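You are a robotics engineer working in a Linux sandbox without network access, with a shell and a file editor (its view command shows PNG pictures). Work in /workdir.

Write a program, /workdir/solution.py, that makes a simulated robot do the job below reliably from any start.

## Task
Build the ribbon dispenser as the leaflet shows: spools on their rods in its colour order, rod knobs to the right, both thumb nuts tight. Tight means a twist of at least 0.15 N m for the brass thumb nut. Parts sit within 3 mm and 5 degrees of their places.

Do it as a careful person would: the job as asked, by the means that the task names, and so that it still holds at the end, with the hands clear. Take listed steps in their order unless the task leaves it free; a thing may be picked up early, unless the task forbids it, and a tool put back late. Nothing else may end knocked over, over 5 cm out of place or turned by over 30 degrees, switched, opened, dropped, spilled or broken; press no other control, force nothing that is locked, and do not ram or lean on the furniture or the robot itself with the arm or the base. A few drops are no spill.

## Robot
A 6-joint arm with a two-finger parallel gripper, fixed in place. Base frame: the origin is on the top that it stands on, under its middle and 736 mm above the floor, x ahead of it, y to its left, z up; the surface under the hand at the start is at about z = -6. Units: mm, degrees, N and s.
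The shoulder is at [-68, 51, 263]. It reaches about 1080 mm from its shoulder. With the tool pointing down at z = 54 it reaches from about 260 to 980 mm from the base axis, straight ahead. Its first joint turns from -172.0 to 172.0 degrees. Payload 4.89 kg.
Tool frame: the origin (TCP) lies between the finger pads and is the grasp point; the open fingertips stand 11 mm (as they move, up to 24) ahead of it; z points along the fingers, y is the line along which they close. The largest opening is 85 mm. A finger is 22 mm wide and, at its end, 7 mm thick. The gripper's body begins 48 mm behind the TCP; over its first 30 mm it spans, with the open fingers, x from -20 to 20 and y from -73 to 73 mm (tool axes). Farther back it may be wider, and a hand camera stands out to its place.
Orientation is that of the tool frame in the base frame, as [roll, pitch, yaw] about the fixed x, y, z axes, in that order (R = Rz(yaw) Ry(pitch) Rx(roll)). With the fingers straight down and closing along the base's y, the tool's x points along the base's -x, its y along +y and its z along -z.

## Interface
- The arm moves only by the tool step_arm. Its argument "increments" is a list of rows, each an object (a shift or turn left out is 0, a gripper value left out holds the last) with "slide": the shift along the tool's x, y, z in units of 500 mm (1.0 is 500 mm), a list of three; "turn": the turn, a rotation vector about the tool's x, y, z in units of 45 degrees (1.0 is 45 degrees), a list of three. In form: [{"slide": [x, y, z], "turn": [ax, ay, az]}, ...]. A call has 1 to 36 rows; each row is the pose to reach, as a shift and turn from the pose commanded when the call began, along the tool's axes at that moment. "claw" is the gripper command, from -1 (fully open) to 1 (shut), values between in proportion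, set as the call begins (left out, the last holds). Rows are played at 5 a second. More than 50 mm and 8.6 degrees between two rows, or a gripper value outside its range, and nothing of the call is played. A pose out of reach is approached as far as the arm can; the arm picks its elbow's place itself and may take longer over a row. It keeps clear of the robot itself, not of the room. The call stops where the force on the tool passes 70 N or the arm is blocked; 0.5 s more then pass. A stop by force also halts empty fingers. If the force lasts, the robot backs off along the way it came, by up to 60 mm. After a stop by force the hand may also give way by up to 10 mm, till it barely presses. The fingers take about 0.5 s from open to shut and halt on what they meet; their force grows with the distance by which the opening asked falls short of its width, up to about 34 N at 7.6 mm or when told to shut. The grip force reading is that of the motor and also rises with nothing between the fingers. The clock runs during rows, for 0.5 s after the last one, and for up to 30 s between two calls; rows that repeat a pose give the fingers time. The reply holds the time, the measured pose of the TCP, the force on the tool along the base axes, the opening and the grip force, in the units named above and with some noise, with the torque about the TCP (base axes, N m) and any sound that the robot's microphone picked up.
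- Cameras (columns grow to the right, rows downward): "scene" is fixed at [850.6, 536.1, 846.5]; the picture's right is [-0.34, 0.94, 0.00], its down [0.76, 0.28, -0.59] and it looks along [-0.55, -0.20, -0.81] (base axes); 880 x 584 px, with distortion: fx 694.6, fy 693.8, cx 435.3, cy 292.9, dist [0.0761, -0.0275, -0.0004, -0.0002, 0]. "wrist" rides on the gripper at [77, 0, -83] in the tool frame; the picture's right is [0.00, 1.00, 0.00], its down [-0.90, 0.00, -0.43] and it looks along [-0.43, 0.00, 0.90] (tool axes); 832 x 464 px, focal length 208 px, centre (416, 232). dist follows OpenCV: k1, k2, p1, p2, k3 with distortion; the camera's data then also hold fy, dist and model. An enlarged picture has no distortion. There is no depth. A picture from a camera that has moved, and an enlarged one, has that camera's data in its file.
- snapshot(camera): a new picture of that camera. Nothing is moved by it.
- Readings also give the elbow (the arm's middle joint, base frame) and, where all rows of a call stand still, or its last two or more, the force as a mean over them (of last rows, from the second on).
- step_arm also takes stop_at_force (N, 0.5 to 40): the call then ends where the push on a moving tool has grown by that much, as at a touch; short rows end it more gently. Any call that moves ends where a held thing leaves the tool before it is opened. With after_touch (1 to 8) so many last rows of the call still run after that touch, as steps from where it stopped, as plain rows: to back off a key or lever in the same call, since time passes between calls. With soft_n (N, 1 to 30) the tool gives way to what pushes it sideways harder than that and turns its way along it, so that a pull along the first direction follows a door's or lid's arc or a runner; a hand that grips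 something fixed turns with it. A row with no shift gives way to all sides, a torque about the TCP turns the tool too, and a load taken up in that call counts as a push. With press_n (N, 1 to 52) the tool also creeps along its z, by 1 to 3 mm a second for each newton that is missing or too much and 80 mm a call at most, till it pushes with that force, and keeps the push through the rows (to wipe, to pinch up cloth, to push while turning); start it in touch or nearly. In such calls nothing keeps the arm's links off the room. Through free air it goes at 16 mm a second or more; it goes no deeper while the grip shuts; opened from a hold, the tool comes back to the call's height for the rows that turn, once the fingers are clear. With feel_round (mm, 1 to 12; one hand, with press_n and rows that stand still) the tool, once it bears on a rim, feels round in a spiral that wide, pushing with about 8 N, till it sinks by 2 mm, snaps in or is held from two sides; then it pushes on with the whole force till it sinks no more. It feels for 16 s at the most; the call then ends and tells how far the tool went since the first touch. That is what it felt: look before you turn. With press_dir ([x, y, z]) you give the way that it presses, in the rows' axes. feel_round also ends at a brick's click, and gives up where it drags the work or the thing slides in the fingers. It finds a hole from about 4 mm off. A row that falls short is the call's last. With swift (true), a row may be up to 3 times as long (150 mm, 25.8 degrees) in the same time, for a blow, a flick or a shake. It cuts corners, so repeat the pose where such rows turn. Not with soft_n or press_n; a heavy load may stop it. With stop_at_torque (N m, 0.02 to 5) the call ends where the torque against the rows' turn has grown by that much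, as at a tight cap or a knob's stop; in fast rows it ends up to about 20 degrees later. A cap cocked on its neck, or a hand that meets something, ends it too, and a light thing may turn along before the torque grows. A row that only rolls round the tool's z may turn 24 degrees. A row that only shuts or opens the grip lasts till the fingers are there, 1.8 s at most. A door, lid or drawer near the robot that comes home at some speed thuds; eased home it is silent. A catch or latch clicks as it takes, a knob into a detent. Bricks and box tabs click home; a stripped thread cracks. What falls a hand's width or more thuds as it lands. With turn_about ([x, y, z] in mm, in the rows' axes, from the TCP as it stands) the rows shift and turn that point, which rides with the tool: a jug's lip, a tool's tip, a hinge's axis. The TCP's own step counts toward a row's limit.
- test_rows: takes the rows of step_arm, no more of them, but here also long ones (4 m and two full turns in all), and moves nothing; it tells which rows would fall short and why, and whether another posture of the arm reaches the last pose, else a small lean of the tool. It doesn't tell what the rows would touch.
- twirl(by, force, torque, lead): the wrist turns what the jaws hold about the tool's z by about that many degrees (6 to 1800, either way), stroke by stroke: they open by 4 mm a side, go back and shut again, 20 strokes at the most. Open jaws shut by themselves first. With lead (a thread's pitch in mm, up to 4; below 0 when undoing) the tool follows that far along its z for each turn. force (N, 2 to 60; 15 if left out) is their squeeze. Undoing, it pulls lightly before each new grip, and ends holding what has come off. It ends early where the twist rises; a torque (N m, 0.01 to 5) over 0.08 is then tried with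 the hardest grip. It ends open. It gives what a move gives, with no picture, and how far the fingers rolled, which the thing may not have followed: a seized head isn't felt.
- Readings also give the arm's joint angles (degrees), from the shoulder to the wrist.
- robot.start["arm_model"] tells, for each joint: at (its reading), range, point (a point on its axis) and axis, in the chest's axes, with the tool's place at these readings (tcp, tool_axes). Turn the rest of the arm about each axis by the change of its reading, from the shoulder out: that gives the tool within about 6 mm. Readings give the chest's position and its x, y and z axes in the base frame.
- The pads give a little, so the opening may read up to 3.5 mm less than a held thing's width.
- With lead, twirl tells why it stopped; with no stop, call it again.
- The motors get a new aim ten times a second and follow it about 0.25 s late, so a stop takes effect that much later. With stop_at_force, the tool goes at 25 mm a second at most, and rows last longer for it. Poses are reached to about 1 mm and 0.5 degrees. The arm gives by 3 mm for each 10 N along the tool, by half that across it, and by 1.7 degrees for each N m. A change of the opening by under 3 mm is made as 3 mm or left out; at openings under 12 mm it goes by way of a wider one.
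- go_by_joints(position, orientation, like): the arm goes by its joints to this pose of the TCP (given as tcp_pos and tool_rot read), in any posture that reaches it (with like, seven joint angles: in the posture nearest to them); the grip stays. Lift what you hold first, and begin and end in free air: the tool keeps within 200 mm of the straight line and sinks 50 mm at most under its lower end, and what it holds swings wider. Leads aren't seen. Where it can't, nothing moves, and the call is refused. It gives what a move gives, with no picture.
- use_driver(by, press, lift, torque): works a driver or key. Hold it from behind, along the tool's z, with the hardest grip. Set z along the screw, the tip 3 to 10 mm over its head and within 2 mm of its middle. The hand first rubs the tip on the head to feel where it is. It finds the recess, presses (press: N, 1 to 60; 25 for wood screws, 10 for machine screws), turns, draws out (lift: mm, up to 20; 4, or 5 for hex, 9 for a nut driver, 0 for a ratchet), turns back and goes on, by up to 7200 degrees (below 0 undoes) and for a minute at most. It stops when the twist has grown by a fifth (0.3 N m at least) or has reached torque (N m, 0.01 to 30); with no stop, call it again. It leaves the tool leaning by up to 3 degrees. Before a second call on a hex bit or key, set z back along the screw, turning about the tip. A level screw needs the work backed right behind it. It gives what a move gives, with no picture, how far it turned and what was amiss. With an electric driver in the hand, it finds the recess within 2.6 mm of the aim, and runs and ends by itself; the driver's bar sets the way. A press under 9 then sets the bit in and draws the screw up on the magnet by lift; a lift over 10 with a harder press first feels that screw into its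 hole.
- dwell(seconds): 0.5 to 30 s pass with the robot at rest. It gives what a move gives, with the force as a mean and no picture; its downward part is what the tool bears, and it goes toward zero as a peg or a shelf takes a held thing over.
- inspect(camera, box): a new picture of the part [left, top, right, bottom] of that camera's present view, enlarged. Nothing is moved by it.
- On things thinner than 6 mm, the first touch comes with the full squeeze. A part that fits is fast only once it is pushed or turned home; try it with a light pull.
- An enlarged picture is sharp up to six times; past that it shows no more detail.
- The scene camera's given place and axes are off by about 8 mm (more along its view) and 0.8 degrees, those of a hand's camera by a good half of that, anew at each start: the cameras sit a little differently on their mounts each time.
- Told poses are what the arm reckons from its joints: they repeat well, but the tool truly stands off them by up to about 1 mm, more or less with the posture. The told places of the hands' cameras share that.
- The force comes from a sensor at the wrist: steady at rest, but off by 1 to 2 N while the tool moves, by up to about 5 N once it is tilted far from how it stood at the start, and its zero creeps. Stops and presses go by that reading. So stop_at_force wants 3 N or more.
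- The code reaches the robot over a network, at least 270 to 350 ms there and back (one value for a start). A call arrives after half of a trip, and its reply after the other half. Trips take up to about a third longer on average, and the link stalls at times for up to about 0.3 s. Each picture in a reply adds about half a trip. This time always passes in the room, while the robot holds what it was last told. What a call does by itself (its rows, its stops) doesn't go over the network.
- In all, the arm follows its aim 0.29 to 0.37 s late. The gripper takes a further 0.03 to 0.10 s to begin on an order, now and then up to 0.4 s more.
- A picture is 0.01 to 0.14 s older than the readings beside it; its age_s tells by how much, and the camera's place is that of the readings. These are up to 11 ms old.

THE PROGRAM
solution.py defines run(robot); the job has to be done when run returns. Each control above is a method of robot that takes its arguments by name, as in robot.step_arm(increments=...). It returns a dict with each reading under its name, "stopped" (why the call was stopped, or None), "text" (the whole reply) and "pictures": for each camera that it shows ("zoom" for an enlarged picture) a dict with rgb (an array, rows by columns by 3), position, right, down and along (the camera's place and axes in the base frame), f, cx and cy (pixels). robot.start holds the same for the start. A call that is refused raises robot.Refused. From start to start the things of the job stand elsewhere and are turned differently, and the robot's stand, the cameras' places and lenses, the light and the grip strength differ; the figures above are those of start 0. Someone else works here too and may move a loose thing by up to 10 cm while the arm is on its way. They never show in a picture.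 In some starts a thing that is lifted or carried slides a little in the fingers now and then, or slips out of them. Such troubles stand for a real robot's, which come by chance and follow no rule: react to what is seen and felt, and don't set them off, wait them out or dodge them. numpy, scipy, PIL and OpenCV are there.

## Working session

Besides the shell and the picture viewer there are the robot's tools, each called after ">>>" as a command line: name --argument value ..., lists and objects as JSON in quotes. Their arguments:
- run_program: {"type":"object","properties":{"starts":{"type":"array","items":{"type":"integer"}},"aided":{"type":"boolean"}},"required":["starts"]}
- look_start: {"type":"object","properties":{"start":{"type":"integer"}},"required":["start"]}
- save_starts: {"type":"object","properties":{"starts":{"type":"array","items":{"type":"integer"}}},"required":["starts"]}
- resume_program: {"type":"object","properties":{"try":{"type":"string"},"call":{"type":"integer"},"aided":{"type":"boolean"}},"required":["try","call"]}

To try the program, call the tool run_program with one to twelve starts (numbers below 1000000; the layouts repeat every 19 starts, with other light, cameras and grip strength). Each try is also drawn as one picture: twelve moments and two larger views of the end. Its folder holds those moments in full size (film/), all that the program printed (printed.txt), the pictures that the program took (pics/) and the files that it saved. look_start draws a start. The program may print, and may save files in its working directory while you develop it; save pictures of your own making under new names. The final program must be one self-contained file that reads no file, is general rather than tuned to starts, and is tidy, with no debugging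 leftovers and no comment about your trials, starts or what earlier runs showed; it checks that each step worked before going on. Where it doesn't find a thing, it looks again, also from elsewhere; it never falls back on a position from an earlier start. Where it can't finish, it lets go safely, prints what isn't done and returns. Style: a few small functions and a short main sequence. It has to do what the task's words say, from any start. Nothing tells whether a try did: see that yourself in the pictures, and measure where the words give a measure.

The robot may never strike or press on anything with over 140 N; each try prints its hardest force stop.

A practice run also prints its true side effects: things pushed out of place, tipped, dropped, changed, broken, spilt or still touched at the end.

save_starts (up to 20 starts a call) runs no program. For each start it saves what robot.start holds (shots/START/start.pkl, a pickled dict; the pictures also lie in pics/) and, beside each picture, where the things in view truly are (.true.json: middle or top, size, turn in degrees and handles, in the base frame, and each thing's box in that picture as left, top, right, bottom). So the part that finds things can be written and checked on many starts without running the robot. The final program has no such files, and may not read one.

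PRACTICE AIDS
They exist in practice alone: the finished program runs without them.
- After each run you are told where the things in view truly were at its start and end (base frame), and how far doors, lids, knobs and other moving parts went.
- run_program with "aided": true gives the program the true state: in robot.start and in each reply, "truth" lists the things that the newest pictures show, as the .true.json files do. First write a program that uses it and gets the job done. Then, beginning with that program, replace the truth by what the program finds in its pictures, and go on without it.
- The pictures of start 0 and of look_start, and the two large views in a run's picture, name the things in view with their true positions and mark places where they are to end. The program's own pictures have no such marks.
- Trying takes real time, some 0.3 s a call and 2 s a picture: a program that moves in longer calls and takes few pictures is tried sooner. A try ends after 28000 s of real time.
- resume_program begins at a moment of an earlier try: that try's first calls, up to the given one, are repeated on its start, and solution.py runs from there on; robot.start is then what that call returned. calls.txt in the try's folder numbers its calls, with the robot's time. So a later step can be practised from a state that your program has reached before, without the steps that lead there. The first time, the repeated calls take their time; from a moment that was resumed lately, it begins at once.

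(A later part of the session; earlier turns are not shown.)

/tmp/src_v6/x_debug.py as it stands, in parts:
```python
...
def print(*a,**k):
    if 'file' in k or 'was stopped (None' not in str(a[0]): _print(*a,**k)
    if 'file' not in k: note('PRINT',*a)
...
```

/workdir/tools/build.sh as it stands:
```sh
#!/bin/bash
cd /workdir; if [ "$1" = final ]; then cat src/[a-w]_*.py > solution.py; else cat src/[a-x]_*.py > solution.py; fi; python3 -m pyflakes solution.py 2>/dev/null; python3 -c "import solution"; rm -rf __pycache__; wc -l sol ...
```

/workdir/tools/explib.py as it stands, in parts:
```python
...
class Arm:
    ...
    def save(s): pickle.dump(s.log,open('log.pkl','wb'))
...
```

View /workdir/runs/066_start8005/film.png

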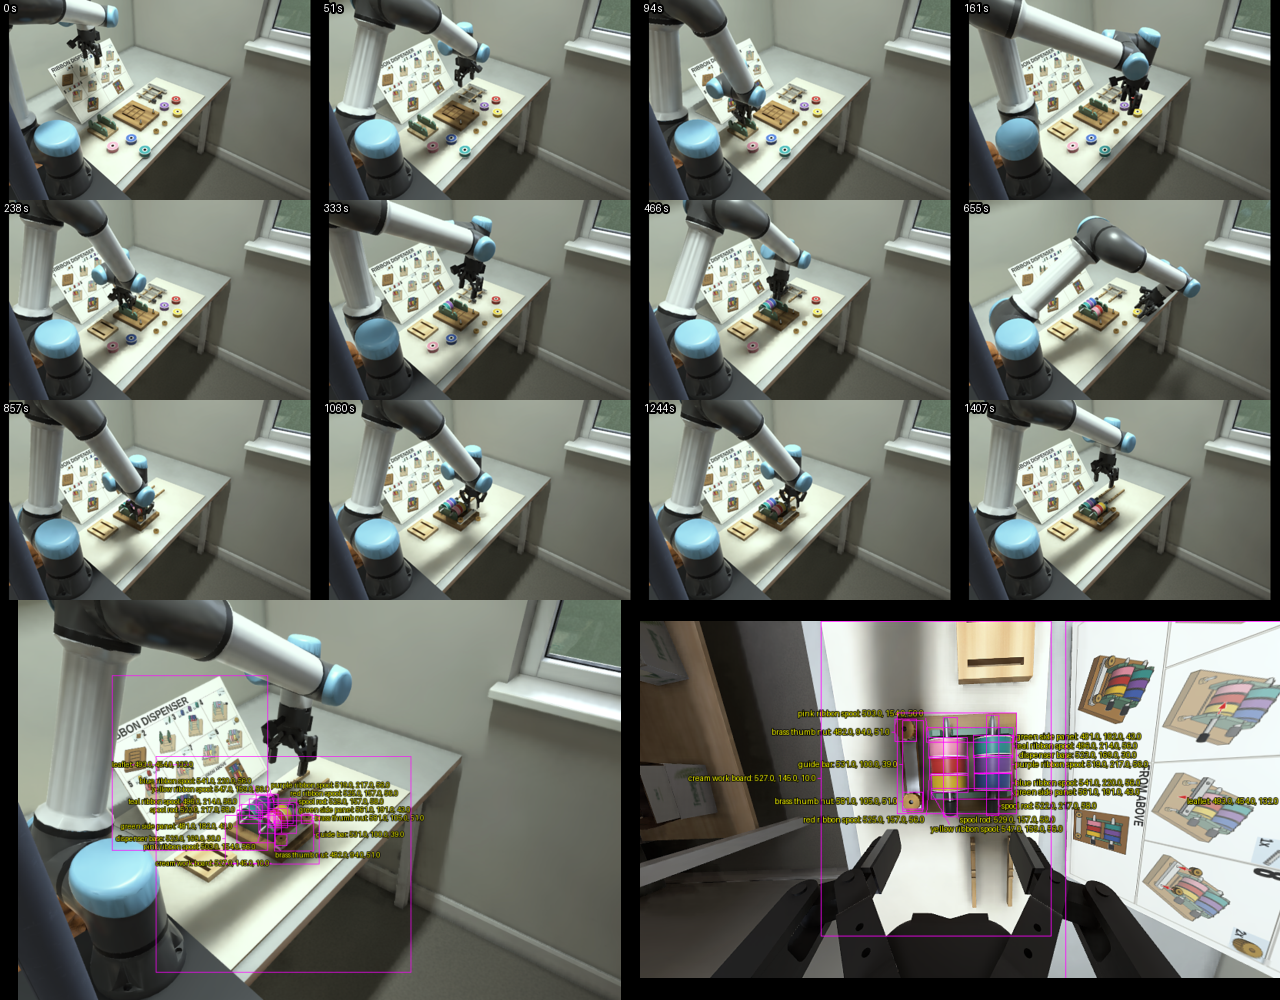

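```bash
cd /workdir && ls runs/066_start8005/pics | grep png | tail -45 | tr '\n' ' '; echo; sed -n 515,548p runs/066_start8005/calls.txt | tr '\n' ';'; echo; grep -c inspect runs/066_start8005/calls.txt; ls runs/066_start8002/pics | grep -c png;  sed -n 150,260p runs/066_start8002/calls.txt | tr '\n' ';'
```

```text
446_zoom.png 447_zoom.png 453_zoom.png 456_zoom.png 459_zoom.png 463_zoom.png 466_zoom.png 467_zoom.png 533_zoom.png 536_zoom.png 540_zoom.png 545_zoom.png 548_zoom.png 549_zoom.png 619_zoom.png 622_zoom.png 625_zoom.png 628_zoom.png 632_zoom.png 636_zoom.png 639_zoom.png 640_zoom.png 710_zoom.png 712_zoom.png 713_zoom.png 714_zoom.png 715_zoom.png 717_zoom.png 718_zoom.png 719_zoom.png 720_zoom.png 722_zoom.png 723_zoom.png 724_zoom.png 725_zoom.png 726_zoom.png 727_zoom.png 728_zoom.png 729_zoom.png 730_zoom.png 731_zoom.png 732_zoom.png 733_zoom.png 734_zoom.png 735_zoom.png 
515 1064.5 s step_arm;516 1066.3 s step_arm;517 1067.9 s step_arm;518 1072.8 s step_arm;519 1074.3 s step_arm;520 1075.9 s step_arm;521 1079.3 s step_arm;522 1081.1 s step_arm;523 1082.7 s step_arm;524 1087.3 s step_arm;525 1088.9 s step_arm;526 1090.5 s step_arm;527 1093.8 s step_arm;528 1095.6 s step_arm;529 1097.4 s step_arm;530 1102.2 s step_arm;531 1103.8 s step_arm;532 1105.3 s step_arm;533 1108.8 s step_arm;534 1110.6 s step_arm;535 1111.9 s step_arm;536 1116.5 s step_arm;537 1117.8 s step_arm;538 1119.4 s step_arm;539 1122.8 s step_arm;540 1124.6 s step_arm;541 1126.2 s step_arm;542 1130.8 s step_arm;543 1132.4 s step_arm;544 1133.9 s step_arm;545 1137.3 s step_arm;546 1139.2 s step_arm;547 1140.8 s step_arm;548 1145.4 s step_arm;
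154
158
150 320.7 s step_arm;151 321.0 s inspect;152 325.6 s test_rows;153 328.2 s test_rows;154 333.6 s step_arm;155 333.9 s inspect;156 335.8 s step_arm;157 339.4 s step_arm;158 341.1 s step_arm;159 341.4 s inspect;160 342.3 s test_rows;161 348.6 s step_arm;162 349.0 s inspect;163 350.9 s step_arm;164 353.3 s step_arm;165 354.9 s step_arm;166 357.5 s step_arm;167 357.9 s test_rows;168 361.7 s step_arm;169 362.0 s inspect;170 363.9 s step_arm;171 367.3 s step_arm;172 368.9 s step_arm;173 369.2 s inspect;174 369.9 s test_rows;175 375.3 s step_arm;176 375.6 s inspect;177 376.4 s inspect;178 378.3 s step_arm;179 378.7 s test_rows;180 382.7 s step_arm;181 383.0 s inspect;182 385.2 s step_arm;183 387.5 s step_arm;184 389.1 s step_arm;185 391.6 s step_arm;186 391.9 s test_rows;187 396.3 s step_arm;188 396.6 s inspect;189 400.6 s test_rows;190 403.1 s step_arm;191 403.5 s inspect;192 404.0 s test_rows;193 406.8 s step_arm;194 407.1 s inspect;195 407.6 s test_rows;196 413.2 s step_arm;197 413.5 s inspect;198 438.7 s test_rows;199 445.9 s step_arm;200 446.2 s inspect;201 448.1 s step_arm;202 451.5 s step_arm;203 453.1 s step_arm;204 453.4 s inspect;205 454.1 s test_rows;206 459.5 s step_arm;207 459.8 s inspect;208 460.5 s inspect;209 462.8 s step_arm;210 469.3 s step_arm;211 470.9 s step_arm;212 472.5 s step_arm;213 474.1 s step_arm;214 476.6 s step_arm;215 476.9 s inspect;216 477.6 s inspect;217 478.2 s inspect;218 478.8 s test_rows;219 482.2 s step_arm;220 482.5 s inspect;221 486.4 s test_rows;222 492.1 s step_arm;223 492.5 s inspect;224 494.3 s step_arm;225 497.9 s step_arm;226 499.4 s step_arm;227 499.8 s inspect;228 500.4 s test_rows;229 505.6 s step_arm;230 505.9 s inspect;231 506.5 s inspect;232 509.0 s step_arm;233 511.1 s step_arm;234 513.1 s step_arm;235 515.1 s step_arm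;236 517.3 s step_arm;237 519.5 s step_arm;238 521.4 s step_arm;239 523.8 s step_arm;240 525.8 s step_arm;241 528.0 s step_arm;242 531.7 s step_arm;243 533.3 s step_arm;244 535.1 s step_arm;245 536.6 s step_arm;246 539.8 s step_arm;247 540.1 s inspect;248 542.7 s step_arm;249 543.1 s inspect;250 543.6 s inspect;251 544.2 s inspect;252 544.8 s inspect;253 545.5 s test_rows;254 549.0 s step_arm;255 549.4 s inspect;256 552.5 s test_rows;257 554.5 s test_rows;258 558.5 s step_arm;259 558.8 s inspect;260 560.6 s step_arm;
```

```bash
cd /workdir && cat > tools/sheet2.py <<'E'
import sys,glob,os
from PIL import Image,ImageDraw
d=sys.argv[1];a,b=int(sys.argv[2]),int(sys.argv[3])
calls=[int(l.split()[0]) for l in open(d+'/calls.txt') if 'inspect' in l]
pics=sorted(glob.glob(d+'/pics/*zoom.png'),key=lambda p:int(os.path.basename(p).split('_')[0]))
sel=[(c,p) for c,p in zip(calls,pics) if a<=c<=b]
W,H=400,330;n=4
S=Image.new('RGB',(W*n,H*((len(sel)+n-1)//n)))
for i,(c,p) in enumerate(sel):
    im=Image.open(p).convert('RGB');im.thumbnail((W,H));ImageDraw.Draw(im).text((3,3),str(c),fill=(255,0,0));S.paste(im,(i%n*W,i//n*H))
S.save(sys.argv[4]);print(len(calls),len(pics),[c for c,_ in sel])
E
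python3 tools/sheet2.py runs/066_start8005 490 655 /tmp/s8005.png; python3 tools/sheet2.py runs/066_start8002 169 216 /tmp/s8002.png
```

```text
154 154 [493, 496, 497, 564, 567, 570, 573, 577, 581, 584, 585, 652, 654, 655]
156 156 [169, 173, 176, 177, 181, 188, 191, 194, 197, 200, 204, 207, 208, 215, 216]
```

View /tmp/s8005.png

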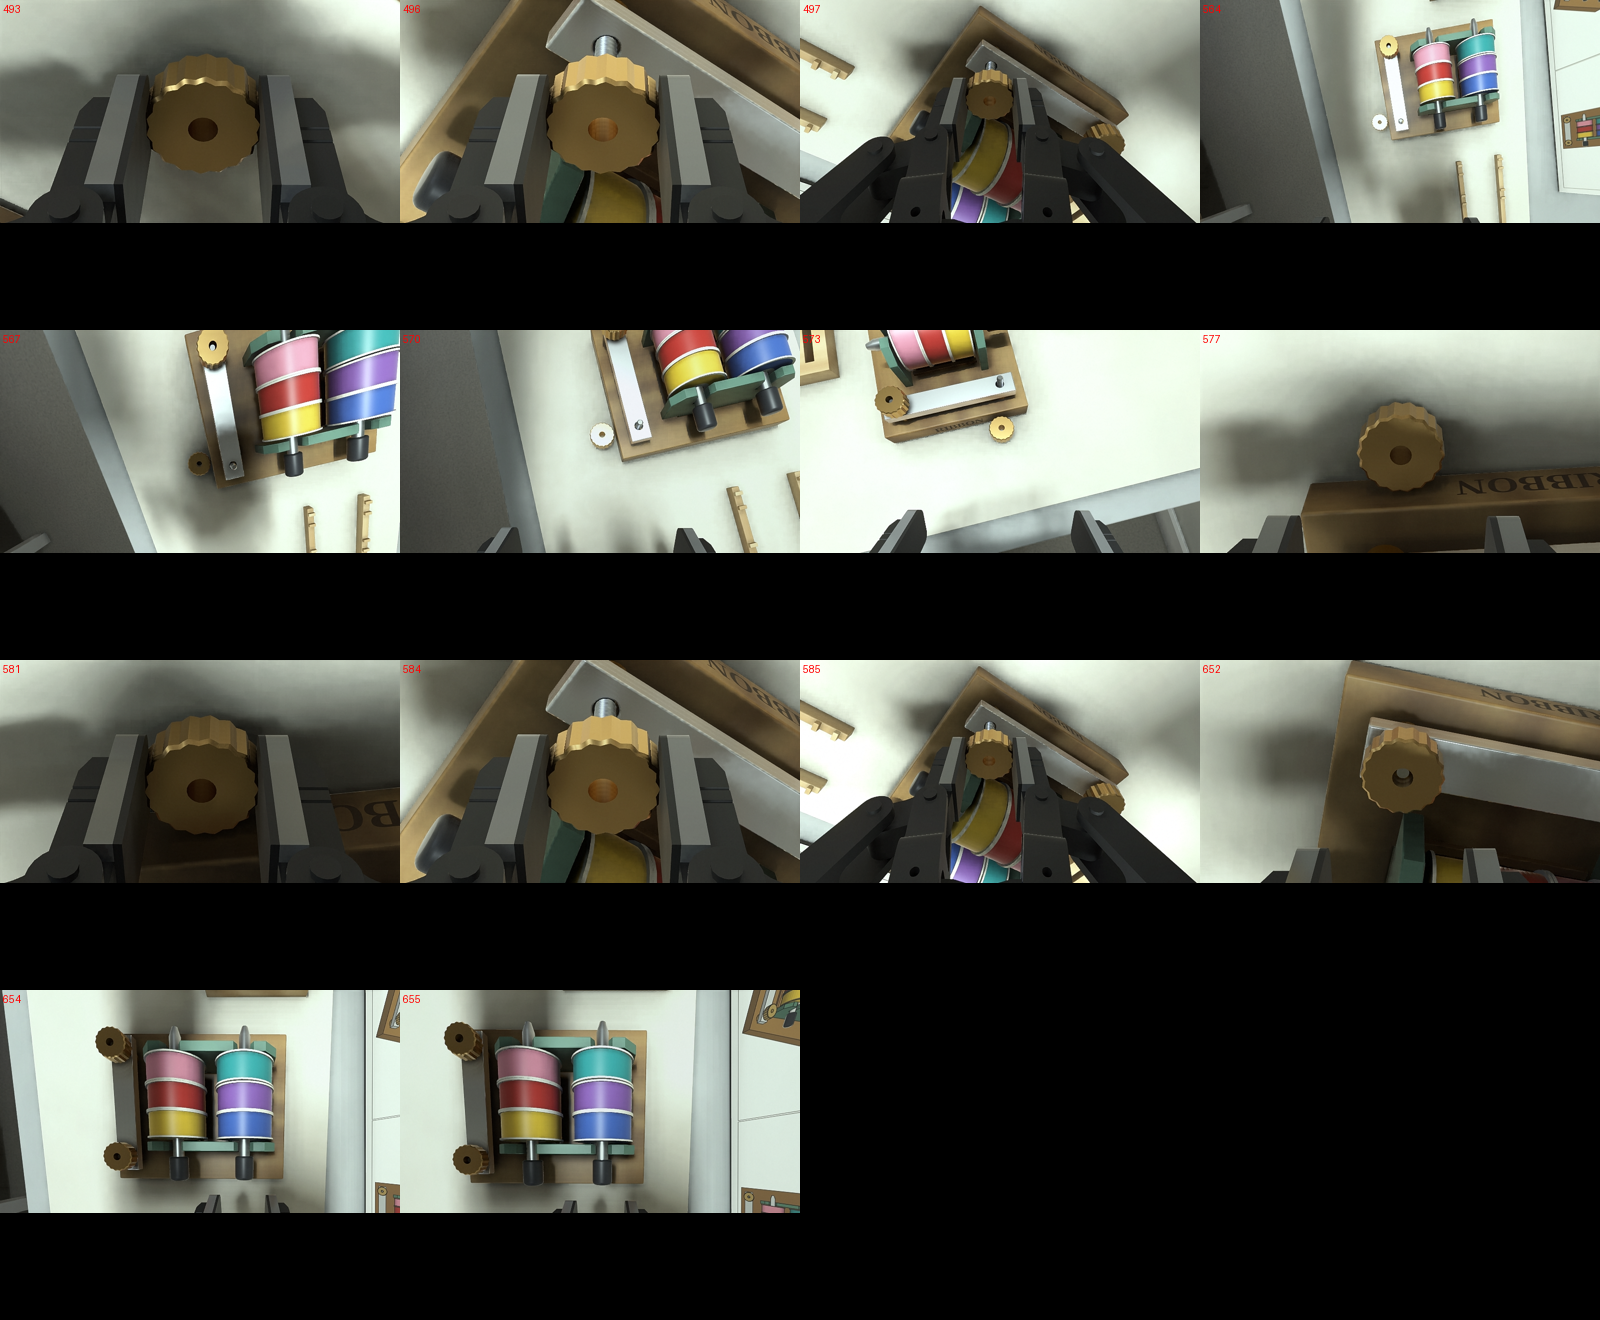

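View /tmp/s8002.png

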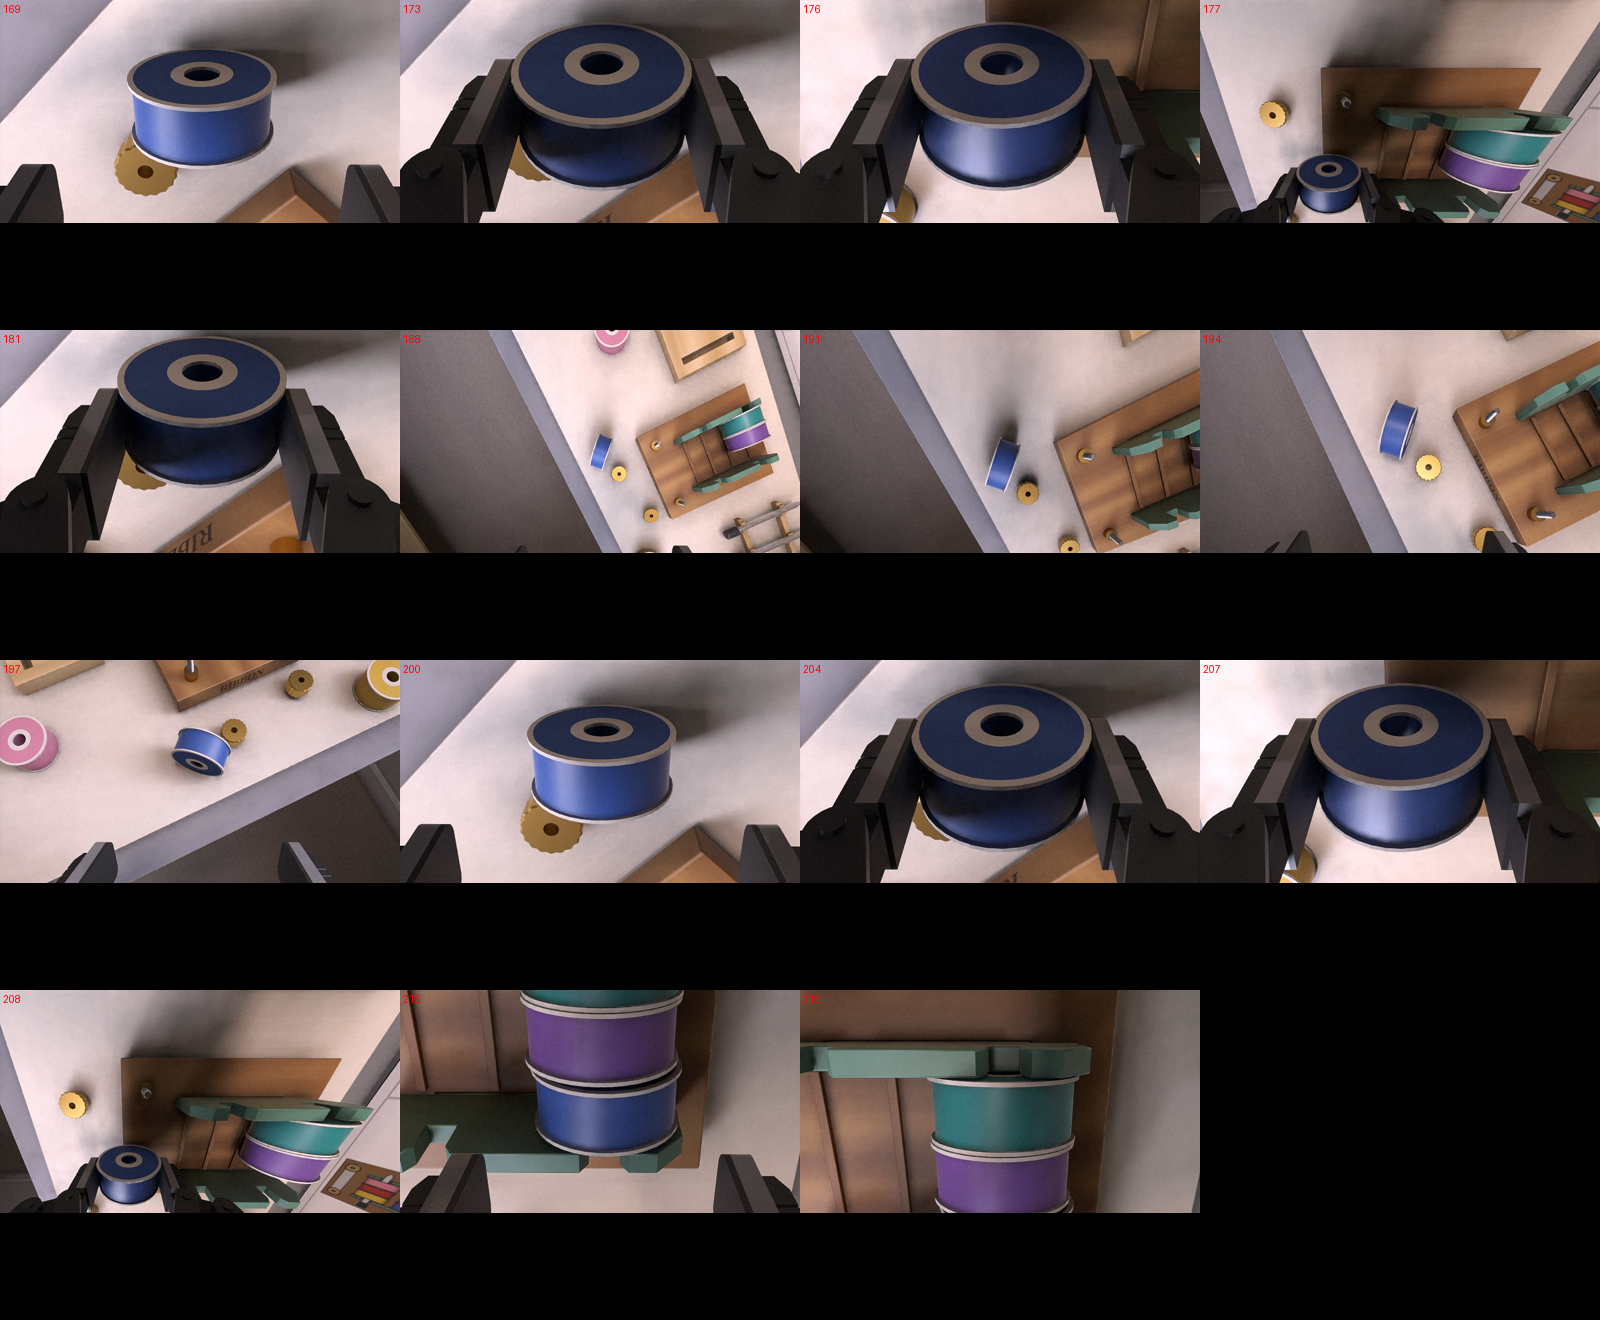

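```bash
cd /workdir && cat src/x_debug.py; cat tools/prep.py; sed -n 488,512p runs/066_start8005/calls.txt | tr '\n' ';'
```

```text
# ---- debug
import pickle, sys
np.set_printoptions(suppress=True,precision=1,linewidth=200)
LOG=[]; DBG={'bench':None,'calls':0}
def note(*a):
    with open('debug.txt','a') as f: print(*a,file=f)
def dump(p):
    with open('log.pkl','ab') as f: pickle.dump(p,f)
def W(pose):
    b=DBG['bench']; B=np.eye(4) if b is None or b.board is None else b.board
    return inv(B)@pose
def who(n=2):
    f=sys._getframe(n); out=[]
    while f and f.f_code.co_name not in('build','run'):
        if f.f_code.co_name[0] not in '_<' and f.f_code.co_name not in('go','move'): out.append(f.f_code.co_name)
        f=f.f_back
    return '<'.join(out[:2])
class Spy:
    def __init__(s,r): s.r=r; s.last=None
    def __getattr__(s,n):
        a=getattr(s.r,n)
        if n in('start','Refused'): return a
        def _f(**k):
            s.last=a(**k); DBG['calls']+=1
            if n=='step_arm': DBG['move']=DBG['calls']
            if n=='test_rows' and 'every row is in reach' not in s.last['text']: note('  test_rows',who(),s.last['text'][:160].replace('\n',' '))
            return s.last
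        return _f
_binit=Bench.__init__
def _dinit(self,robot):
    if RESUME: robot.start['pictures']=robot.snapshot(camera='wrist')['pictures']
    DBG['bench']=self; self.board=None; _binit(self,Spy(robot))
    if RESUME:
        s=pickle.loads(RESUME); up=lambda L:[Part(n,KINDS[k],p,(6,1,1.5,1,1,1) if k=="rod" and p[2,3]==53 else pl) for n,k,p,pl in L]
        self.board,self.base,self.arm.mount,self.loose,self.built,self.racks,self.lost=s['board'],s['base'],s['mount'],up(s['loose']),up(s['built']),s['racks'],s['lost']; DBG['calls']=s['state']+1
Bench.__init__=_dinit
_look=Arm.look
def _dlook(self,*a,**k):
    v=_look(self,*a,**k); r=self.robot.last
    p=dict(r['pictures']['zoom']); p.update(tool=self.pose,opening=self.opening,mount=self.mount,truth=r.get('truth'),board=DBG['bench'].board,held=DBG['bench'].held and DBG['bench'].held.pose)
    p['rgb']=cv2.imencode('.png',p['rgb'])[1]
    v.number=len(LOG); v.truth=r.get('truth'); LOG.append(0); dump(p)
    return v
Arm.look=_dlook
_fit=fit
def fit(view,shape,pose,spread,*a):
    u,q=_fit(view,shape,pose,spread,*a); w=who()
    if 'find_' in w or not hasattr(view,'number'): return u,q
    dump(dict(fit=view.number,shape=np.float32(shape),pose=q,prior=pose,screens=view.screens,who=w))
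    c=q@DBG['bench'].held.pose if 'look_at_held' in w else q
    if 'base' in w.split('<')[0]: c=c@shift(z=25)
    t=''
    if view.truth:
        th=min(view.truth,key=lambda t:norm(np.array(t['centre'])-c[:3,3]))
        t=f"-true {th['name'][:10]} {W(c)[:3,3]-W(shift(*th['centre']))[:3,3]} tilt {th['tilt']}"
    note(f'  FIT v{view.number} {w} {u:.2f}',W(c)[:3,3],'d',between(pose,q),t)
    return u,q
_play=Arm.play
def _dplay(self,steps,*a,**k):
    try: return _play(self,steps,*a,**k)
    finally:
        r=self.reply; p=W(self.pose); R=W(np.eye(4))[:3,:3]
        extra=[l for l in r['text'].split('\n') if l.split(':')[0] not in ('time','tcp_pos','tool_rot','ft_force','ft_torque','opening','finger_force','joint angles','elbow','chest position','chest axes',"joints allow a turn about the tool's z of",'mean force','stops so far') and 'changed by as much' not in l]
        if WATCH: extra+=[str(W(shift(*t['centre']))[:3,3])+(f"y{t['yaw']:.0f}t{t['tilt']}" if 'base' in t['name'] else '') for t in r.get('truth') or [] if any(w in t['name'] for w in WATCH)]
        note(f"    #{DBG['calls']} t{r['time']:.0f}",who(),p[:3,3],'F',R@r['ft_force'],f"Tz {r['ft_torque'][2]}",'op',r['opening'],'STOP' if r['stopped'] else '',*[e[:150] for e in extra])
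Arm.play=_dplay
_survey=Bench.survey
def _dsurvey(self,spot):
    seen=_survey(self,spot)
    note(f'  SURVEY v{self.overview.number}',*[f"{p.name}{'^' if abs(p.pose[2,2])<.5 else ''}{W(p.pose)[:2,3].round().astype(int)}" for p in seen])
    return seen
Bench.survey=_dsurvey
_examine=Bench.examine
def _dexamine(self,name,spot,others):
    n0=len(LOG); p=_examine(self,name,spot,others); n=n0+1
    if len(LOG)<n0+2: note('  EXAMINE no views'); return p
    dump(dict(examine=n-1,count=len(LOG)-n0,last=spot,name=name,ground=self.on_board(spot),others=others,screens=[(self.base@q.pose,q.kind.half) for q in self.built]))
    if p:
        for k in range(n0,len(LOG)): dump(dict(fit=k,shape=np.float32(p.kind.shape),pose=p.pose,screens=[],who='examine'))
    note(f'  EXAMINE v{n-1}',name,p and f"{W(p.pose)[:3,3].round()} h{bearing(W(p.pose)[:,0]):.0f} {p.pose[2,:3].round(1)}",'true',*[f"{W(shift(*t['centre']))[:3,3].round()}t{t['tilt']}" for t in self.arm.robot.last.get('truth') or [] if name in t['name']])
    return p
Bench.examine=_dexamine
_tighten=tighten
def tighten(arm,zero):
    g=_tighten(arm,zero); note(f'  TIGHT {g:.2f} zero {zero}',arm.reply['finger_force']); return g
def _wrapstep(f):
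    def _g(bench,*a):
        note('STEP',f.__name__,*[x for x in a if isinstance(x,(str,int,float))],len(bench.built),'call',DBG.get('move'))
        pk=lambda L:[(p.name,p.kind.name,p.pose,p.play) for p in L]
        dump(dict(state=DBG.get('move'),board=bench.board,base=bench.base,mount=bench.arm.mount,loose=pk(bench.loose),built=pk(bench.built),racks=bench.racks,lost=bench.lost))
        return f(bench,*a)
    return _g
get_bearings,fit_panel,fit_spool,fit_rod,fit_bar,fit_nut,inspect_work=map(_wrapstep,(get_bearings,fit_panel,fit_spool,fit_rod,fit_bar,fit_nut,inspect_work))
_print=print
def print(*a,**k):
    if 'file' in k or 'was stopped (None' not in str(a[0]): _print(*a,**k)
    if 'file' not in k: note('PRINT',*a)
# drops of my own: INJECT maps a kind to the way (mm) after successive picks (None: no drop)
INJECT={}; CHANCE=0; MAXDROPS=2; RESUME=None; WATCH=(); UPTO=13
_steps=steps
def steps(): return list(_steps())[:UPTO]
_pick=pick
def pick(bench,part,grip,twin):
    DBG['drop']=None
    note('  PICK',part.name,'grip',[g is grip for g in part.kind.grips].index(True),between(bench.board,part.pose@twin@grip.tool)[:3],heading_and_tilt(part.pose@twin@grip.tool))
    _pick(bench,part,grip,twin); q=INJECT.get(part.kind.name)
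    rng=DBG.setdefault('rng',np.random.default_rng(int(abs(bench.board[0,3])*1000))); key=('n',len(bench.built))
    ch=CHANCE.get(part.kind.name,0) if isinstance(CHANCE,dict) else CHANCE
    if rng.random()<ch and DBG.get(key,0)<MAXDROPS:
        DBG[key]=DBG.get(key,0)+1; far=apart(part.pose,bench.base)
        DBG['drop']=rng.uniform(3,dict(panel=far+20,spool=far+100,rod=170,bar=far+90,nut=far+40)[part.kind.name] if not grip.then else 170)
    if q:
        t=q.pop(0)
        if t is not None: DBG['drop']=t
_play2=Arm.play
def _iplay(self,steps,*a,**k):
    b=DBG['bench']; t=DBG.get('drop')
    if t is not None and b.held and not a:
        way=np.cumsum(norm(np.diff(np.array([np.zeros(6),*steps])*(1,1,1,.5,.5,.5),axis=0),axis=1)); DBG['drop']=t-way[-1]
    if t is not None and b.held and not a and way[-1]>t:
        n=int(np.clip((way<t).sum(),1,len(steps))); DBG['drop']=None
        _play2(self,steps[:n],**k); note('INJECT',b.held.part.name,W(self.pose@b.held.pose)[:3,3])
        more=[between(offset(steps[n-1]),offset(s)) for s in steps[n:n+2]] or [np.zeros(6)]
        _play2(self,more,min(self.opening+5,85),**k); return True
    return _play2(self,steps,*a,**k)
Arm.play=_iplay
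def find_base(view, ground, reach, spread=(5, 5, 6, 0, 0, 2), ruled_out=()):
    fits=best_first([_fit(view, BASE.shape, pose, spread, (3, 1.5)) for rest in BASE.rests for pose in sweep(view, BASE, rest, ground, reach, 3+2*len(ruled_out)) if all(apart(pose, place) > 150 for place in ruled_out)]+[(0, shift(*ground))])
    s,q=fits[0]
    flip=max([a for a,b in fits if apart(b,q)<80 and abs(wrap(bearing(b[:,0])-bearing(q[:,0])))>20]+[0])
    other=max([(a,round(apart(b,q))) for a,b in fits if apart(b,q)>=40]+[(0,0)])
    t=[np.array(t['centre'])-(0,0,25) for t in DBG['bench'].arm.robot.last.get('truth') or [] if 'base' in t['name']]
    note(f'  BASE {who()} {s:.2f} flip {flip:.2f} other {other[0]:.2f}@{other[1]}',*[q[:3,3]-x for x in t])
    return s,q
_support=support
def support(view,shape,pose):
    u=_support(view,shape,pose)
    if who().startswith('calibrate'): note(f'  AGREE {u:.2f}')
    return u
def bearings_only(robot):
    b=Bench(robot)
    try: get_bearings(b)
    except Trouble as t: print(t)
    note('FOUND',len(b.loose),sorted(Counter(p.name for p in b.loose).items()))
# prep.py [RUN CALL] ['python line' ...]: debug build, optionally with the bench's state at a step of an earlier run
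import os,sys,pickle
os.system('/workdir/tools/build.sh'); a=sys.argv[1:]; out=open('/workdir/solution.py','a')
if a and '=' not in a[0]:
    f=open(f'/workdir/runs/{a[0]}/log.pkl','rb')
    while (p:=pickle.load(f)).get('state')!=int(a[1]): pass
    print('RESUME=',pickle.dumps(p),file=out); a=a[2:]
for l in a: print(l,file=out)
488 1006.5 s inspect;489 1008.3 s step_arm;490 1011.9 s step_arm;491 1013.5 s step_arm;492 1015.1 s step_arm;493 1015.5 s inspect;494 1016.1 s test_rows;495 1020.1 s step_arm;496 1020.5 s inspect;497 1021.1 s inspect;498 1023.0 s step_arm;499 1024.8 s step_arm;500 1029.4 s step_arm;501 1031.0 s step_arm;502 1032.5 s step_arm;503 1035.9 s step_arm;504 1037.7 s step_arm;505 1039.2 s step_arm;506 1043.8 s step_arm;507 1045.4 s step_arm;508 1046.9 s step_arm;509 1050.3 s step_arm;510 1052.0 s step_arm;511 1053.4 s step_arm;512 1058.0 s step_arm;
```

```bash
cd /workdir && cat > /tmp/probe.py <<'E'
import numpy as np
def show(tag,r,truth):
    b=[t for t in truth if 'base' in t['name']][0]; a=np.radians(b['yaw'])
    R=np.array([[np.cos(a),np.sin(a),0],[-np.sin(a),np.cos(a),0],[0,0,1]]); W=lambda p:(R@(np.array(p)-b['centre'])+(0,0,25)).round(2)
    print(tag,'tcp',W(r['tcp_pos']),r['tool_rot'],'F',r['ft_force'],'T',r['ft_torque'],'op',r['opening'],r['finger_force'],r.get('stopped'),[(W(t['centre']),t['tilt'],t['yaw']) for t in truth if 'nut' in t['name']],b['centre'],b['yaw'])
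def run(robot):
    r=robot.inspect(camera='wrist',box=[330,200,500,380])
    show('start',robot.start,r['truth'])
E
cp /tmp/probe.py solution.py
```

```text
(no output)
```

>>> resume_program --try "066_start8005" --call 499 --aided true

```text
start 8005: the program ran to its end; ended at 1025 s after 1 calls; force stops 0; side effects: rib nut1 is still touched; picture: runs/067_start8005/film.png
truly, at the start (base frame, mm): green side panel middle [318.0, 206.0, 37.0], turned 7.0 degrees; green side panel middle [372.0, 212.0, 37.0], turned 7.0 degrees; spool rod middle [661.0, 238.0, 22.0], turned -173.0 degrees; spool rod middle [715.0, 244.0, 22.0], turned -173.0 degrees; pink ribbon spool middle [302.0, 83.0, 16.0], turned 7.0 degrees; red ribbon spool middle [756.0, 103.0, 16.0], turned -110.0 degrees; yellow ribbon spool middle [676.0, 27.0, 16.0], turned 7.0 degrees; teal ribbon spool middle [380.0, -36.0, 16.0], turned 148.0 degrees; purple ribbon spool middle [671.0, 112.0, 16.0], turned 7.0 degrees; blue ribbon spool middle [388.0, 59.0, 16.0], turned 120.0 degrees; guide bar middle [770.0, 255.0, 21.0], turned 97.0 degrees; brass thumb nut middle [506.0, 17.0, 12.0], turned 7.0 degrees; brass thumb nut middle [576.0, 25.0, 12.0], turned 7.0 degrees; leaflet middle [493.0, 454.0, 132.0], turned 10.0 degrees; dispenser base middle [523.0, 170.0, 30.0], turned 7.0 degrees; cream work board middle [526.0, 145.0, 10.0], turned 7.0 degrees
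truly, at the end (base frame, mm): green side panel middle [481.0, 182.0, 43.0], turned 7.0 degrees; green side panel middle [561.0, 192.0, 43.0], turned 7.0 degrees; spool rod middle [522.0, 218.0, 58.0], turned -83.0 degrees; spool rod middle [529.0, 157.0, 58.0], turned -83.0 degrees; pink ribbon spool middle [503.0, 154.0, 56.0], turned -83.0 degrees; red ribbon spool middle [525.0, 157.0, 56.0], turned -83.0 degrees; yellow ribbon spool middle [547.0, 160.0, 56.0], turned 97.0 degrees; teal ribbon spool middle [496.0, 214.0, 56.0], turned 97.0 degrees; purple ribbon spool middle [518.0, 218.0, 56.0], turned 97.0 degrees; blue ribbon spool middle [540.0, 220.0, 56.0], turned -83.0 degrees; guide bar middle [531.0, 101.0, 39.0], turned -173.0 degrees; brass thumb nut middle [583.0, 104.0, 63.0], turned 9.0 degrees; brass thumb nut middle [482.0, 94.0, 51.0], turned -6.0 degrees; dispenser base middle [523.0, 170.0, 30.0], turned 7.0 degrees; cream work board middle [526.0, 145.0, 10.0], turned 7.0 degrees; leaflet middle [493.0, 454.0, 132.0], turned 10.0 degrees
start tcp [ 50.04 -71.63  79.6 ] [180.0, -2.9, -48.3] F [-0.4, -0.7, 0.2] T [0.09, -0.07, 0.01] op 26.4 32.6 stopped in row 5: the force on the tool changed by as much as was asked; the commanded pose now lies on the row's line, as far along as the tool got [(array([ 51.51, -72.82,  58.  ]), 3, 9.0), (array([-49.96, -70.44,  46.  ]), 0, -6.0)] [523.0, 170.0, 30.0] 7.0
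```

>>> resume_program --try "066_start8005" --call 500 --aided true

```text
start 8005: the program ran to its end; ended at 1030 s after 1 calls; force stops 0; side effects: rib nut1 is still touched; picture: runs/068_start8005/film.png
truly, at the start (base frame, mm): green side panel middle [318.0, 206.0, 37.0], turned 7.0 degrees; green side panel middle [372.0, 212.0, 37.0], turned 7.0 degrees; spool rod middle [661.0, 238.0, 22.0], turned -173.0 degrees; spool rod middle [715.0, 244.0, 22.0], turned -173.0 degrees; pink ribbon spool middle [302.0, 83.0, 16.0], turned 7.0 degrees; red ribbon spool middle [756.0, 103.0, 16.0], turned -110.0 degrees; yellow ribbon spool middle [676.0, 27.0, 16.0], turned 7.0 degrees; teal ribbon spool middle [380.0, -36.0, 16.0], turned 148.0 degrees; purple ribbon spool middle [671.0, 112.0, 16.0], turned 7.0 degrees; blue ribbon spool middle [388.0, 59.0, 16.0], turned 120.0 degrees; guide bar middle [770.0, 255.0, 21.0], turned 97.0 degrees; brass thumb nut middle [506.0, 17.0, 12.0], turned 7.0 degrees; brass thumb nut middle [576.0, 25.0, 12.0], turned 7.0 degrees; leaflet middle [493.0, 454.0, 132.0], turned 10.0 degrees; dispenser base middle [523.0, 170.0, 30.0], turned 7.0 degrees; cream work board middle [526.0, 145.0, 10.0], turned 7.0 degrees
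truly, at the end (base frame, mm): green side panel middle [481.0, 182.0, 43.0], turned 7.0 degrees; green side panel middle [561.0, 192.0, 43.0], turned 7.0 degrees; spool rod middle [522.0, 218.0, 58.0], turned -83.0 degrees; spool rod middle [529.0, 157.0, 58.0], turned -83.0 degrees; pink ribbon spool middle [503.0, 154.0, 56.0], turned -83.0 degrees; red ribbon spool middle [525.0, 157.0, 56.0], turned -83.0 degrees; yellow ribbon spool middle [547.0, 160.0, 56.0], turned 97.0 degrees; teal ribbon spool middle [496.0, 214.0, 56.0], turned 97.0 degrees; purple ribbon spool middle [518.0, 218.0, 56.0], turned 97.0 degrees; blue ribbon spool middle [540.0, 220.0, 56.0], turned -83.0 degrees; guide bar middle [531.0, 101.0, 39.0], turned -173.0 degrees; brass thumb nut middle [582.0, 104.0, 63.0], turned 99.0 degrees; brass thumb nut middle [482.0, 94.0, 51.0], turned -6.0 degrees; dispenser base middle [523.0, 170.0, 30.0], turned 7.0 degrees; cream work board middle [526.0, 145.0, 10.0], turned 7.0 degrees; leaflet middle [493.0, 454.0, 132.0], turned 10.0 degrees
start tcp [ 49.56 -72.28  79.6 ] [177.3, -0.1, 41.7] F [-1.5, -0.7, 2.9] T [0.02, -0.08, -0.01] op 26.4 32.6 None [(array([ 50.52, -72.7 ,  58.  ]), 3, 99.0), (array([-49.96, -70.44,  46.  ]), 0, -6.0)] [523.0, 170.0, 30.0] 7.0
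```

>>> resume_program --try "066_start8005" --call 505 --aided true

```text
start 8005: the program ran to its end; ended at 1040 s after 1 calls; force stops 0; side effects: none; picture: runs/069_start8005/film.png
truly, at the start (base frame, mm): green side panel middle [318.0, 206.0, 37.0], turned 7.0 degrees; green side panel middle [372.0, 212.0, 37.0], turned 7.0 degrees; spool rod middle [661.0, 238.0, 22.0], turned -173.0 degrees; spool rod middle [715.0, 244.0, 22.0], turned -173.0 degrees; pink ribbon spool middle [302.0, 83.0, 16.0], turned 7.0 degrees; red ribbon spool middle [756.0, 103.0, 16.0], turned -110.0 degrees; yellow ribbon spool middle [676.0, 27.0, 16.0], turned 7.0 degrees; teal ribbon spool middle [380.0, -36.0, 16.0], turned 148.0 degrees; purple ribbon spool middle [671.0, 112.0, 16.0], turned 7.0 degrees; blue ribbon spool middle [388.0, 59.0, 16.0], turned 120.0 degrees; guide bar middle [770.0, 255.0, 21.0], turned 97.0 degrees; brass thumb nut middle [506.0, 17.0, 12.0], turned 7.0 degrees; brass thumb nut middle [576.0, 25.0, 12.0], turned 7.0 degrees; leaflet middle [493.0, 454.0, 132.0], turned 10.0 degrees; dispenser base middle [523.0, 170.0, 30.0], turned 7.0 degrees; cream work board middle [526.0, 145.0, 10.0], turned 7.0 degrees
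truly, at the end (base frame, mm): green side panel middle [481.0, 182.0, 43.0], turned 7.0 degrees; green side panel middle [561.0, 192.0, 43.0], turned 7.0 degrees; spool rod middle [522.0, 218.0, 58.0], turned -83.0 degrees; spool rod middle [529.0, 157.0, 58.0], turned -83.0 degrees; pink ribbon spool middle [503.0, 154.0, 56.0], turned -83.0 degrees; red ribbon spool middle [525.0, 157.0, 56.0], turned -83.0 degrees; yellow ribbon spool middle [547.0, 160.0, 56.0], turned 97.0 degrees; teal ribbon spool middle [496.0, 214.0, 56.0], turned 97.0 degrees; purple ribbon spool middle [518.0, 218.0, 56.0], turned 97.0 degrees; blue ribbon spool middle [540.0, 220.0, 56.0], turned -83.0 degrees; guide bar middle [531.0, 101.0, 39.0], turned -173.0 degrees; brass thumb nut middle [578.0, 71.0, 12.0], turned -139.0 degrees; brass thumb nut middle [482.0, 94.0, 51.0], turned -6.0 degrees; dispenser base middle [523.0, 170.0, 30.0], turned 7.0 degrees; cream work board middle [526.0, 145.0, 10.0], turned 7.0 degrees; leaflet middle [493.0, 454.0, 132.0], turned 10.0 degrees
start tcp [ 49.87 -71.41  80.6 ] [179.8, -0.1, -48.5] F [-0.6, 0.0, -0.6] T [-0.01, -0.09, 0.0] op 23.1 0.1 None [(array([  42.52, -104.96,    7.  ]), 0, -139.0), (array([-49.96, -70.44,  46.  ]), 0, -6.0)] [523.0, 170.0, 30.0] 7.0
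```

```bash
cd /workdir && tools/build.sh final && cat runs/066_start8005/pics/545_zoom.json; echo; cat runs/066_start8005/pics/548_zoom.json; echo; ls runs/066_start8005/pics | head -5; cat runs/066_start8005/pics/000_wrist.json; ls tools; grep -h -A1 'look_at_held' runs/065_*/debug.txt | grep FIT | head -20
```

```text
1490 solution.py
{"position": [555.7, -42.2, 117.8], "right": [-0.7662, -0.6427, -0.0006], "down": [-0.58, 0.691, 0.4314], "along": [-0.2768, 0.3309, -0.9022], "f": 1189.9, "cx": 459.0, "cy": 5.7, "age_s": 0.032}
{"position": [632.1, 49.7, 176.0], "right": [-0.7405, -0.6721, 0.0004], "down": [-0.6054, 0.6672, 0.4338], "along": [-0.2919, 0.321, -0.901], "f": 1189.9, "cx": 459.0, "cy": 5.7, "age_s": 0.033}
000_scene.json
000_scene.png
000_wrist.json
000_wrist.png
004_zoom.json
{"position": [363.5, 364.1, 373.4], "right": [-0.0009, 1.0, -0.0011], "down": [0.9033, 0.0013, 0.429], "along": [0.429, -0.0007, -0.9033], "f": 207.7, "cx": 416.0, "cy": 232.0, "age_s": 0.035}bear.py
bench_exam.py
bench_survey.py
build.sh
cal.py
chk.py
col0.py
col1.py
col2.py
col3.py
col4.py
col5.py
dev.py
ev.py
exam.py
explib.py
fake.py
fits.py
held.py
mont.py
pr.sh
prep.py
rep.py
rodfit.py
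rodfit2.py
room.py
rowseq.py
sheet2.py
spoolfit.py
st.sh
sup.py
surv.py
tr.sh
vis0.py
  FIT v14 look_at_held<carry 0.91 [40.4 16.5 58.8] d [-0.   0.4 -0.  -0.   0.   0. ] -true green side [-0.  -0.5 -0.6] tilt 0
  FIT v14 look_at_held<carry 0.86 [40.5 15.7 59.2] d [ 0.5  0.3 -0.4  0.   0.5  0. ] -true green side [ 0.  -1.3 -0.1] tilt 0
  FIT v15 look_at_base<fit_panel 0.97 [-0.2 -0.2 25. ] d [-0.2 -0.2  0.   0.   0.   0.1] -true dispenser  [-0.4  0.2 -0.3] tilt 0
  FIT v20 look_at_held<carry 0.99 [-40.6  16.4  58.9] d [ 0.   0.2  0.   0.   0.  -0. ] -true green side [ 0.4 -0.6 -0.5] tilt 0
  FIT v20 look_at_held<carry 0.99 [-40.6  16.5  59.1] d [-0.2  0.2 -0.2 -0.   0.1 -0. ] -true green side [ 0.4 -0.5 -0.3] tilt 0
  FIT v21 look_at_base<fit_panel 0.92 [-0.   0.  25.1] d [ 0.2  0.2  0.1  0.   0.  -0.1] -true dispenser  [-0.2  0.4 -0.3] tilt 0
  FIT v26 look_at_held<carry 0.98 [  19.8 -150.    35.9] d [ 0.  -0.2  0.  -0.   0.  -0. ] -true teal ribbo [-1.  -0.5 -0.4] tilt 90
  FIT v26 look_at_held<carry 0.98 [  19.7 -150.    36.1] d [-0.  -0.2 -0.2 -0.  -0.1  0. ] -true teal ribbo [-1.1 -0.5 -0.2] tilt 90
  FIT v29 look_at_held<carry 0.99 [ -9.3 -83.5  55.9] d [ 0.  -0.2  0.   0.  -0.   0. ] -true teal ribbo [0.4 0.1 0.5] tilt 90
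  FIT v29 look_at_held<carry 1.00 [ -9.1 -83.5  55.9] d [-0.2 -0.2  0.   0.   0.1  0. ] -true teal ribbo [0.5 0.1 0.5] tilt 90
  FIT v30 look_at_base<fit_spool 0.88 [ 0.  -0.3 25.2] d [ 0.1 -0.3  0.2  0.   0.  -0.3] -true dispenser  [-0.1  0.  -0.2] tilt 0
  FIT v35 look_at_held<carry 0.96 [  40.6 -149.8   36.3] d [-0.  -0.2  0.   0.  -0.   0. ] -true purple rib [-0.7 -0.5 -0.1] tilt 90
  FIT v35 look_at_held<carry 0.98 [  40.8 -149.9   35.9] d [ 0.2 -0.3  0.3  0.   0.   0. ] -true purple rib [-0.5 -0.6 -0.5] tilt 90
  FIT v44 look_at_held<carry 1.00 [  2.4 -83.7  56.1] d [ 0.  -0.4  0.  -0.  -0.  -0. ] -true purple rib [ 0.   0.1 -0.2] tilt 90
  FIT v44 look_at_held<carry 1.00 [  2.2 -83.7  56.1] d [ 0.1 -0.4 -0.  -0.   0.1 -0. ] -true purple rib [-0.1  0.1 -0.2] tilt 90
  FIT v45 look_at_base<fit_spool 0.82 [-0.  -0.2 25. ] d [-0.   0.1  0.   0.   0.   0. ] -true dispenser  [-0.2  0.1 -0.3] tilt 0
  FIT v51 look_at_held<carry 0.97 [-139.6 -130.2   35.8] d [ 0.  -0.1  0.  -0.  -0.  -0. ] -true blue ribbo [1.1 0.1 0.4] tilt 90
  FIT v51 look_at_held<carry 0.99 [-139.6 -130.1   35.3] d [ 0.4 -0.2  0.3 -0.  -0.1 -0. ] -true blue ribbo [ 1.1  0.2 -0. ] tilt 90
  FIT v54 look_at_held<carry 0.99 [ 11.4 -83.3  56.1] d [ 0.   0.2  0.   0.  -0.   0. ] -true blue ribbo [ 0.6  0.1 -0.3] tilt 90
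  FIT v54 look_at_held<carry 0.99 [ 11.4 -83.3  56.2] d [ 0.1  0.2 -0.1  0.   0.1  0. ] -true blue ribbo [ 0.5  0.1 -0.2] tilt 90
```

```bash
cd /workdir && ls -d runs/*/ | wc -l; ls -la runs/*/log.pkl | awk '{s+=$5; print $5,$9} END {print s}' | tail -75 | tr '\n' ';'; nproc
```

```text
164
125163166 runs/034_start2/log.pkl;22306200 runs/034_start4/log.pkl;145074335 runs/034_start9/log.pkl;83511682 runs/035_start11/log.pkl;16363156 runs/036_start4/log.pkl;20756351 runs/037_start4/log.pkl;92028781 runs/038_start13/log.pkl;95409407 runs/038_start14/log.pkl;111133533 runs/038_start17/log.pkl;95584928 runs/038_start5/log.pkl;81383124 runs/039_start110/log.pkl;92719653 runs/039_start132/log.pkl;86235536 runs/039_start216/log.pkl;84076268 runs/039_start321/log.pkl;93801013 runs/039_start401/log.pkl;66944775 runs/039_start510/log.pkl;6024425 runs/040_start321/log.pkl;17826199 runs/042_start321/log.pkl;61487278 runs/043_start1007/log.pkl;65311335 runs/043_start1027/log.pkl;67021840 runs/043_start1048/log.pkl;66077487 runs/043_start1068/log.pkl;73842826 runs/043_start1088/log.pkl;80128041 runs/043_start1108/log.pkl;77892899 runs/043_start1129/log.pkl;66584292 runs/043_start1149/log.pkl;119793609 runs/044_start2005/log.pkl;119142550 runs/045_start2025/log.pkl;88365766 runs/045_start2045/log.pkl;95260741 runs/045_start2065/log.pkl;222960761 runs/045_start2085/log.pkl;90551683 runs/046_start3000/log.pkl;76924832 runs/046_start3012/log.pkl;67381919 runs/046_start3013/log.pkl;74027926 runs/046_start3014/log.pkl;35371579 runs/048_start3000/log.pkl;5571441 runs/049_start1007/log.pkl;6743865 runs/049_start1108/log.pkl;6650834 runs/049_start1129/log.pkl;7412560 runs/049_start216/log.pkl;5827791 runs/049_start3012/log.pkl;6443229 runs/049_start321/log.pkl;72693344 runs/055_start4082/log.pkl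;86284233 runs/055_start4103/log.pkl;90964816 runs/055_start5025/log.pkl;8189791 runs/057_start4161/log.pkl;6230213 runs/058_start10/log.pkl;5596895 runs/058_start11/log.pkl;4940002 runs/058_start216/log.pkl;5550968 runs/058_start4111/log.pkl;5065932 runs/058_start4161/log.pkl;5251595 runs/058_start4205/log.pkl;4381833 runs/058_start6000/log.pkl;4984455 runs/058_start6001/log.pkl;6295978 runs/058_start6002/log.pkl;6612182 runs/058_start6003/log.pkl;6699596 runs/058_start6004/log.pkl;5350701 runs/058_start6005/log.pkl;5543851 runs/064_start7013/log.pkl;6618498 runs/064_start7017/log.pkl;5249761 runs/064_start7021/log.pkl;5108761 runs/064_start7032/log.pkl;5277454 runs/064_start7036/log.pkl;5676974 runs/064_start7055/log.pkl;5753997 runs/064_start7057/log.pkl;5798599 runs/064_start7069/log.pkl;6103172 runs/064_start7071/log.pkl;5599954 runs/064_start7073/log.pkl;5523573 runs/064_start7086/log.pkl;5578503 runs/064_start7087/log.pkl;77191183 runs/065_start4111/log.pkl;78122911 runs/065_start4152/log.pkl;70021664 runs/065_start6005/log.pkl;64600158 runs/065_start7032/log.pkl;5562946960;2
```

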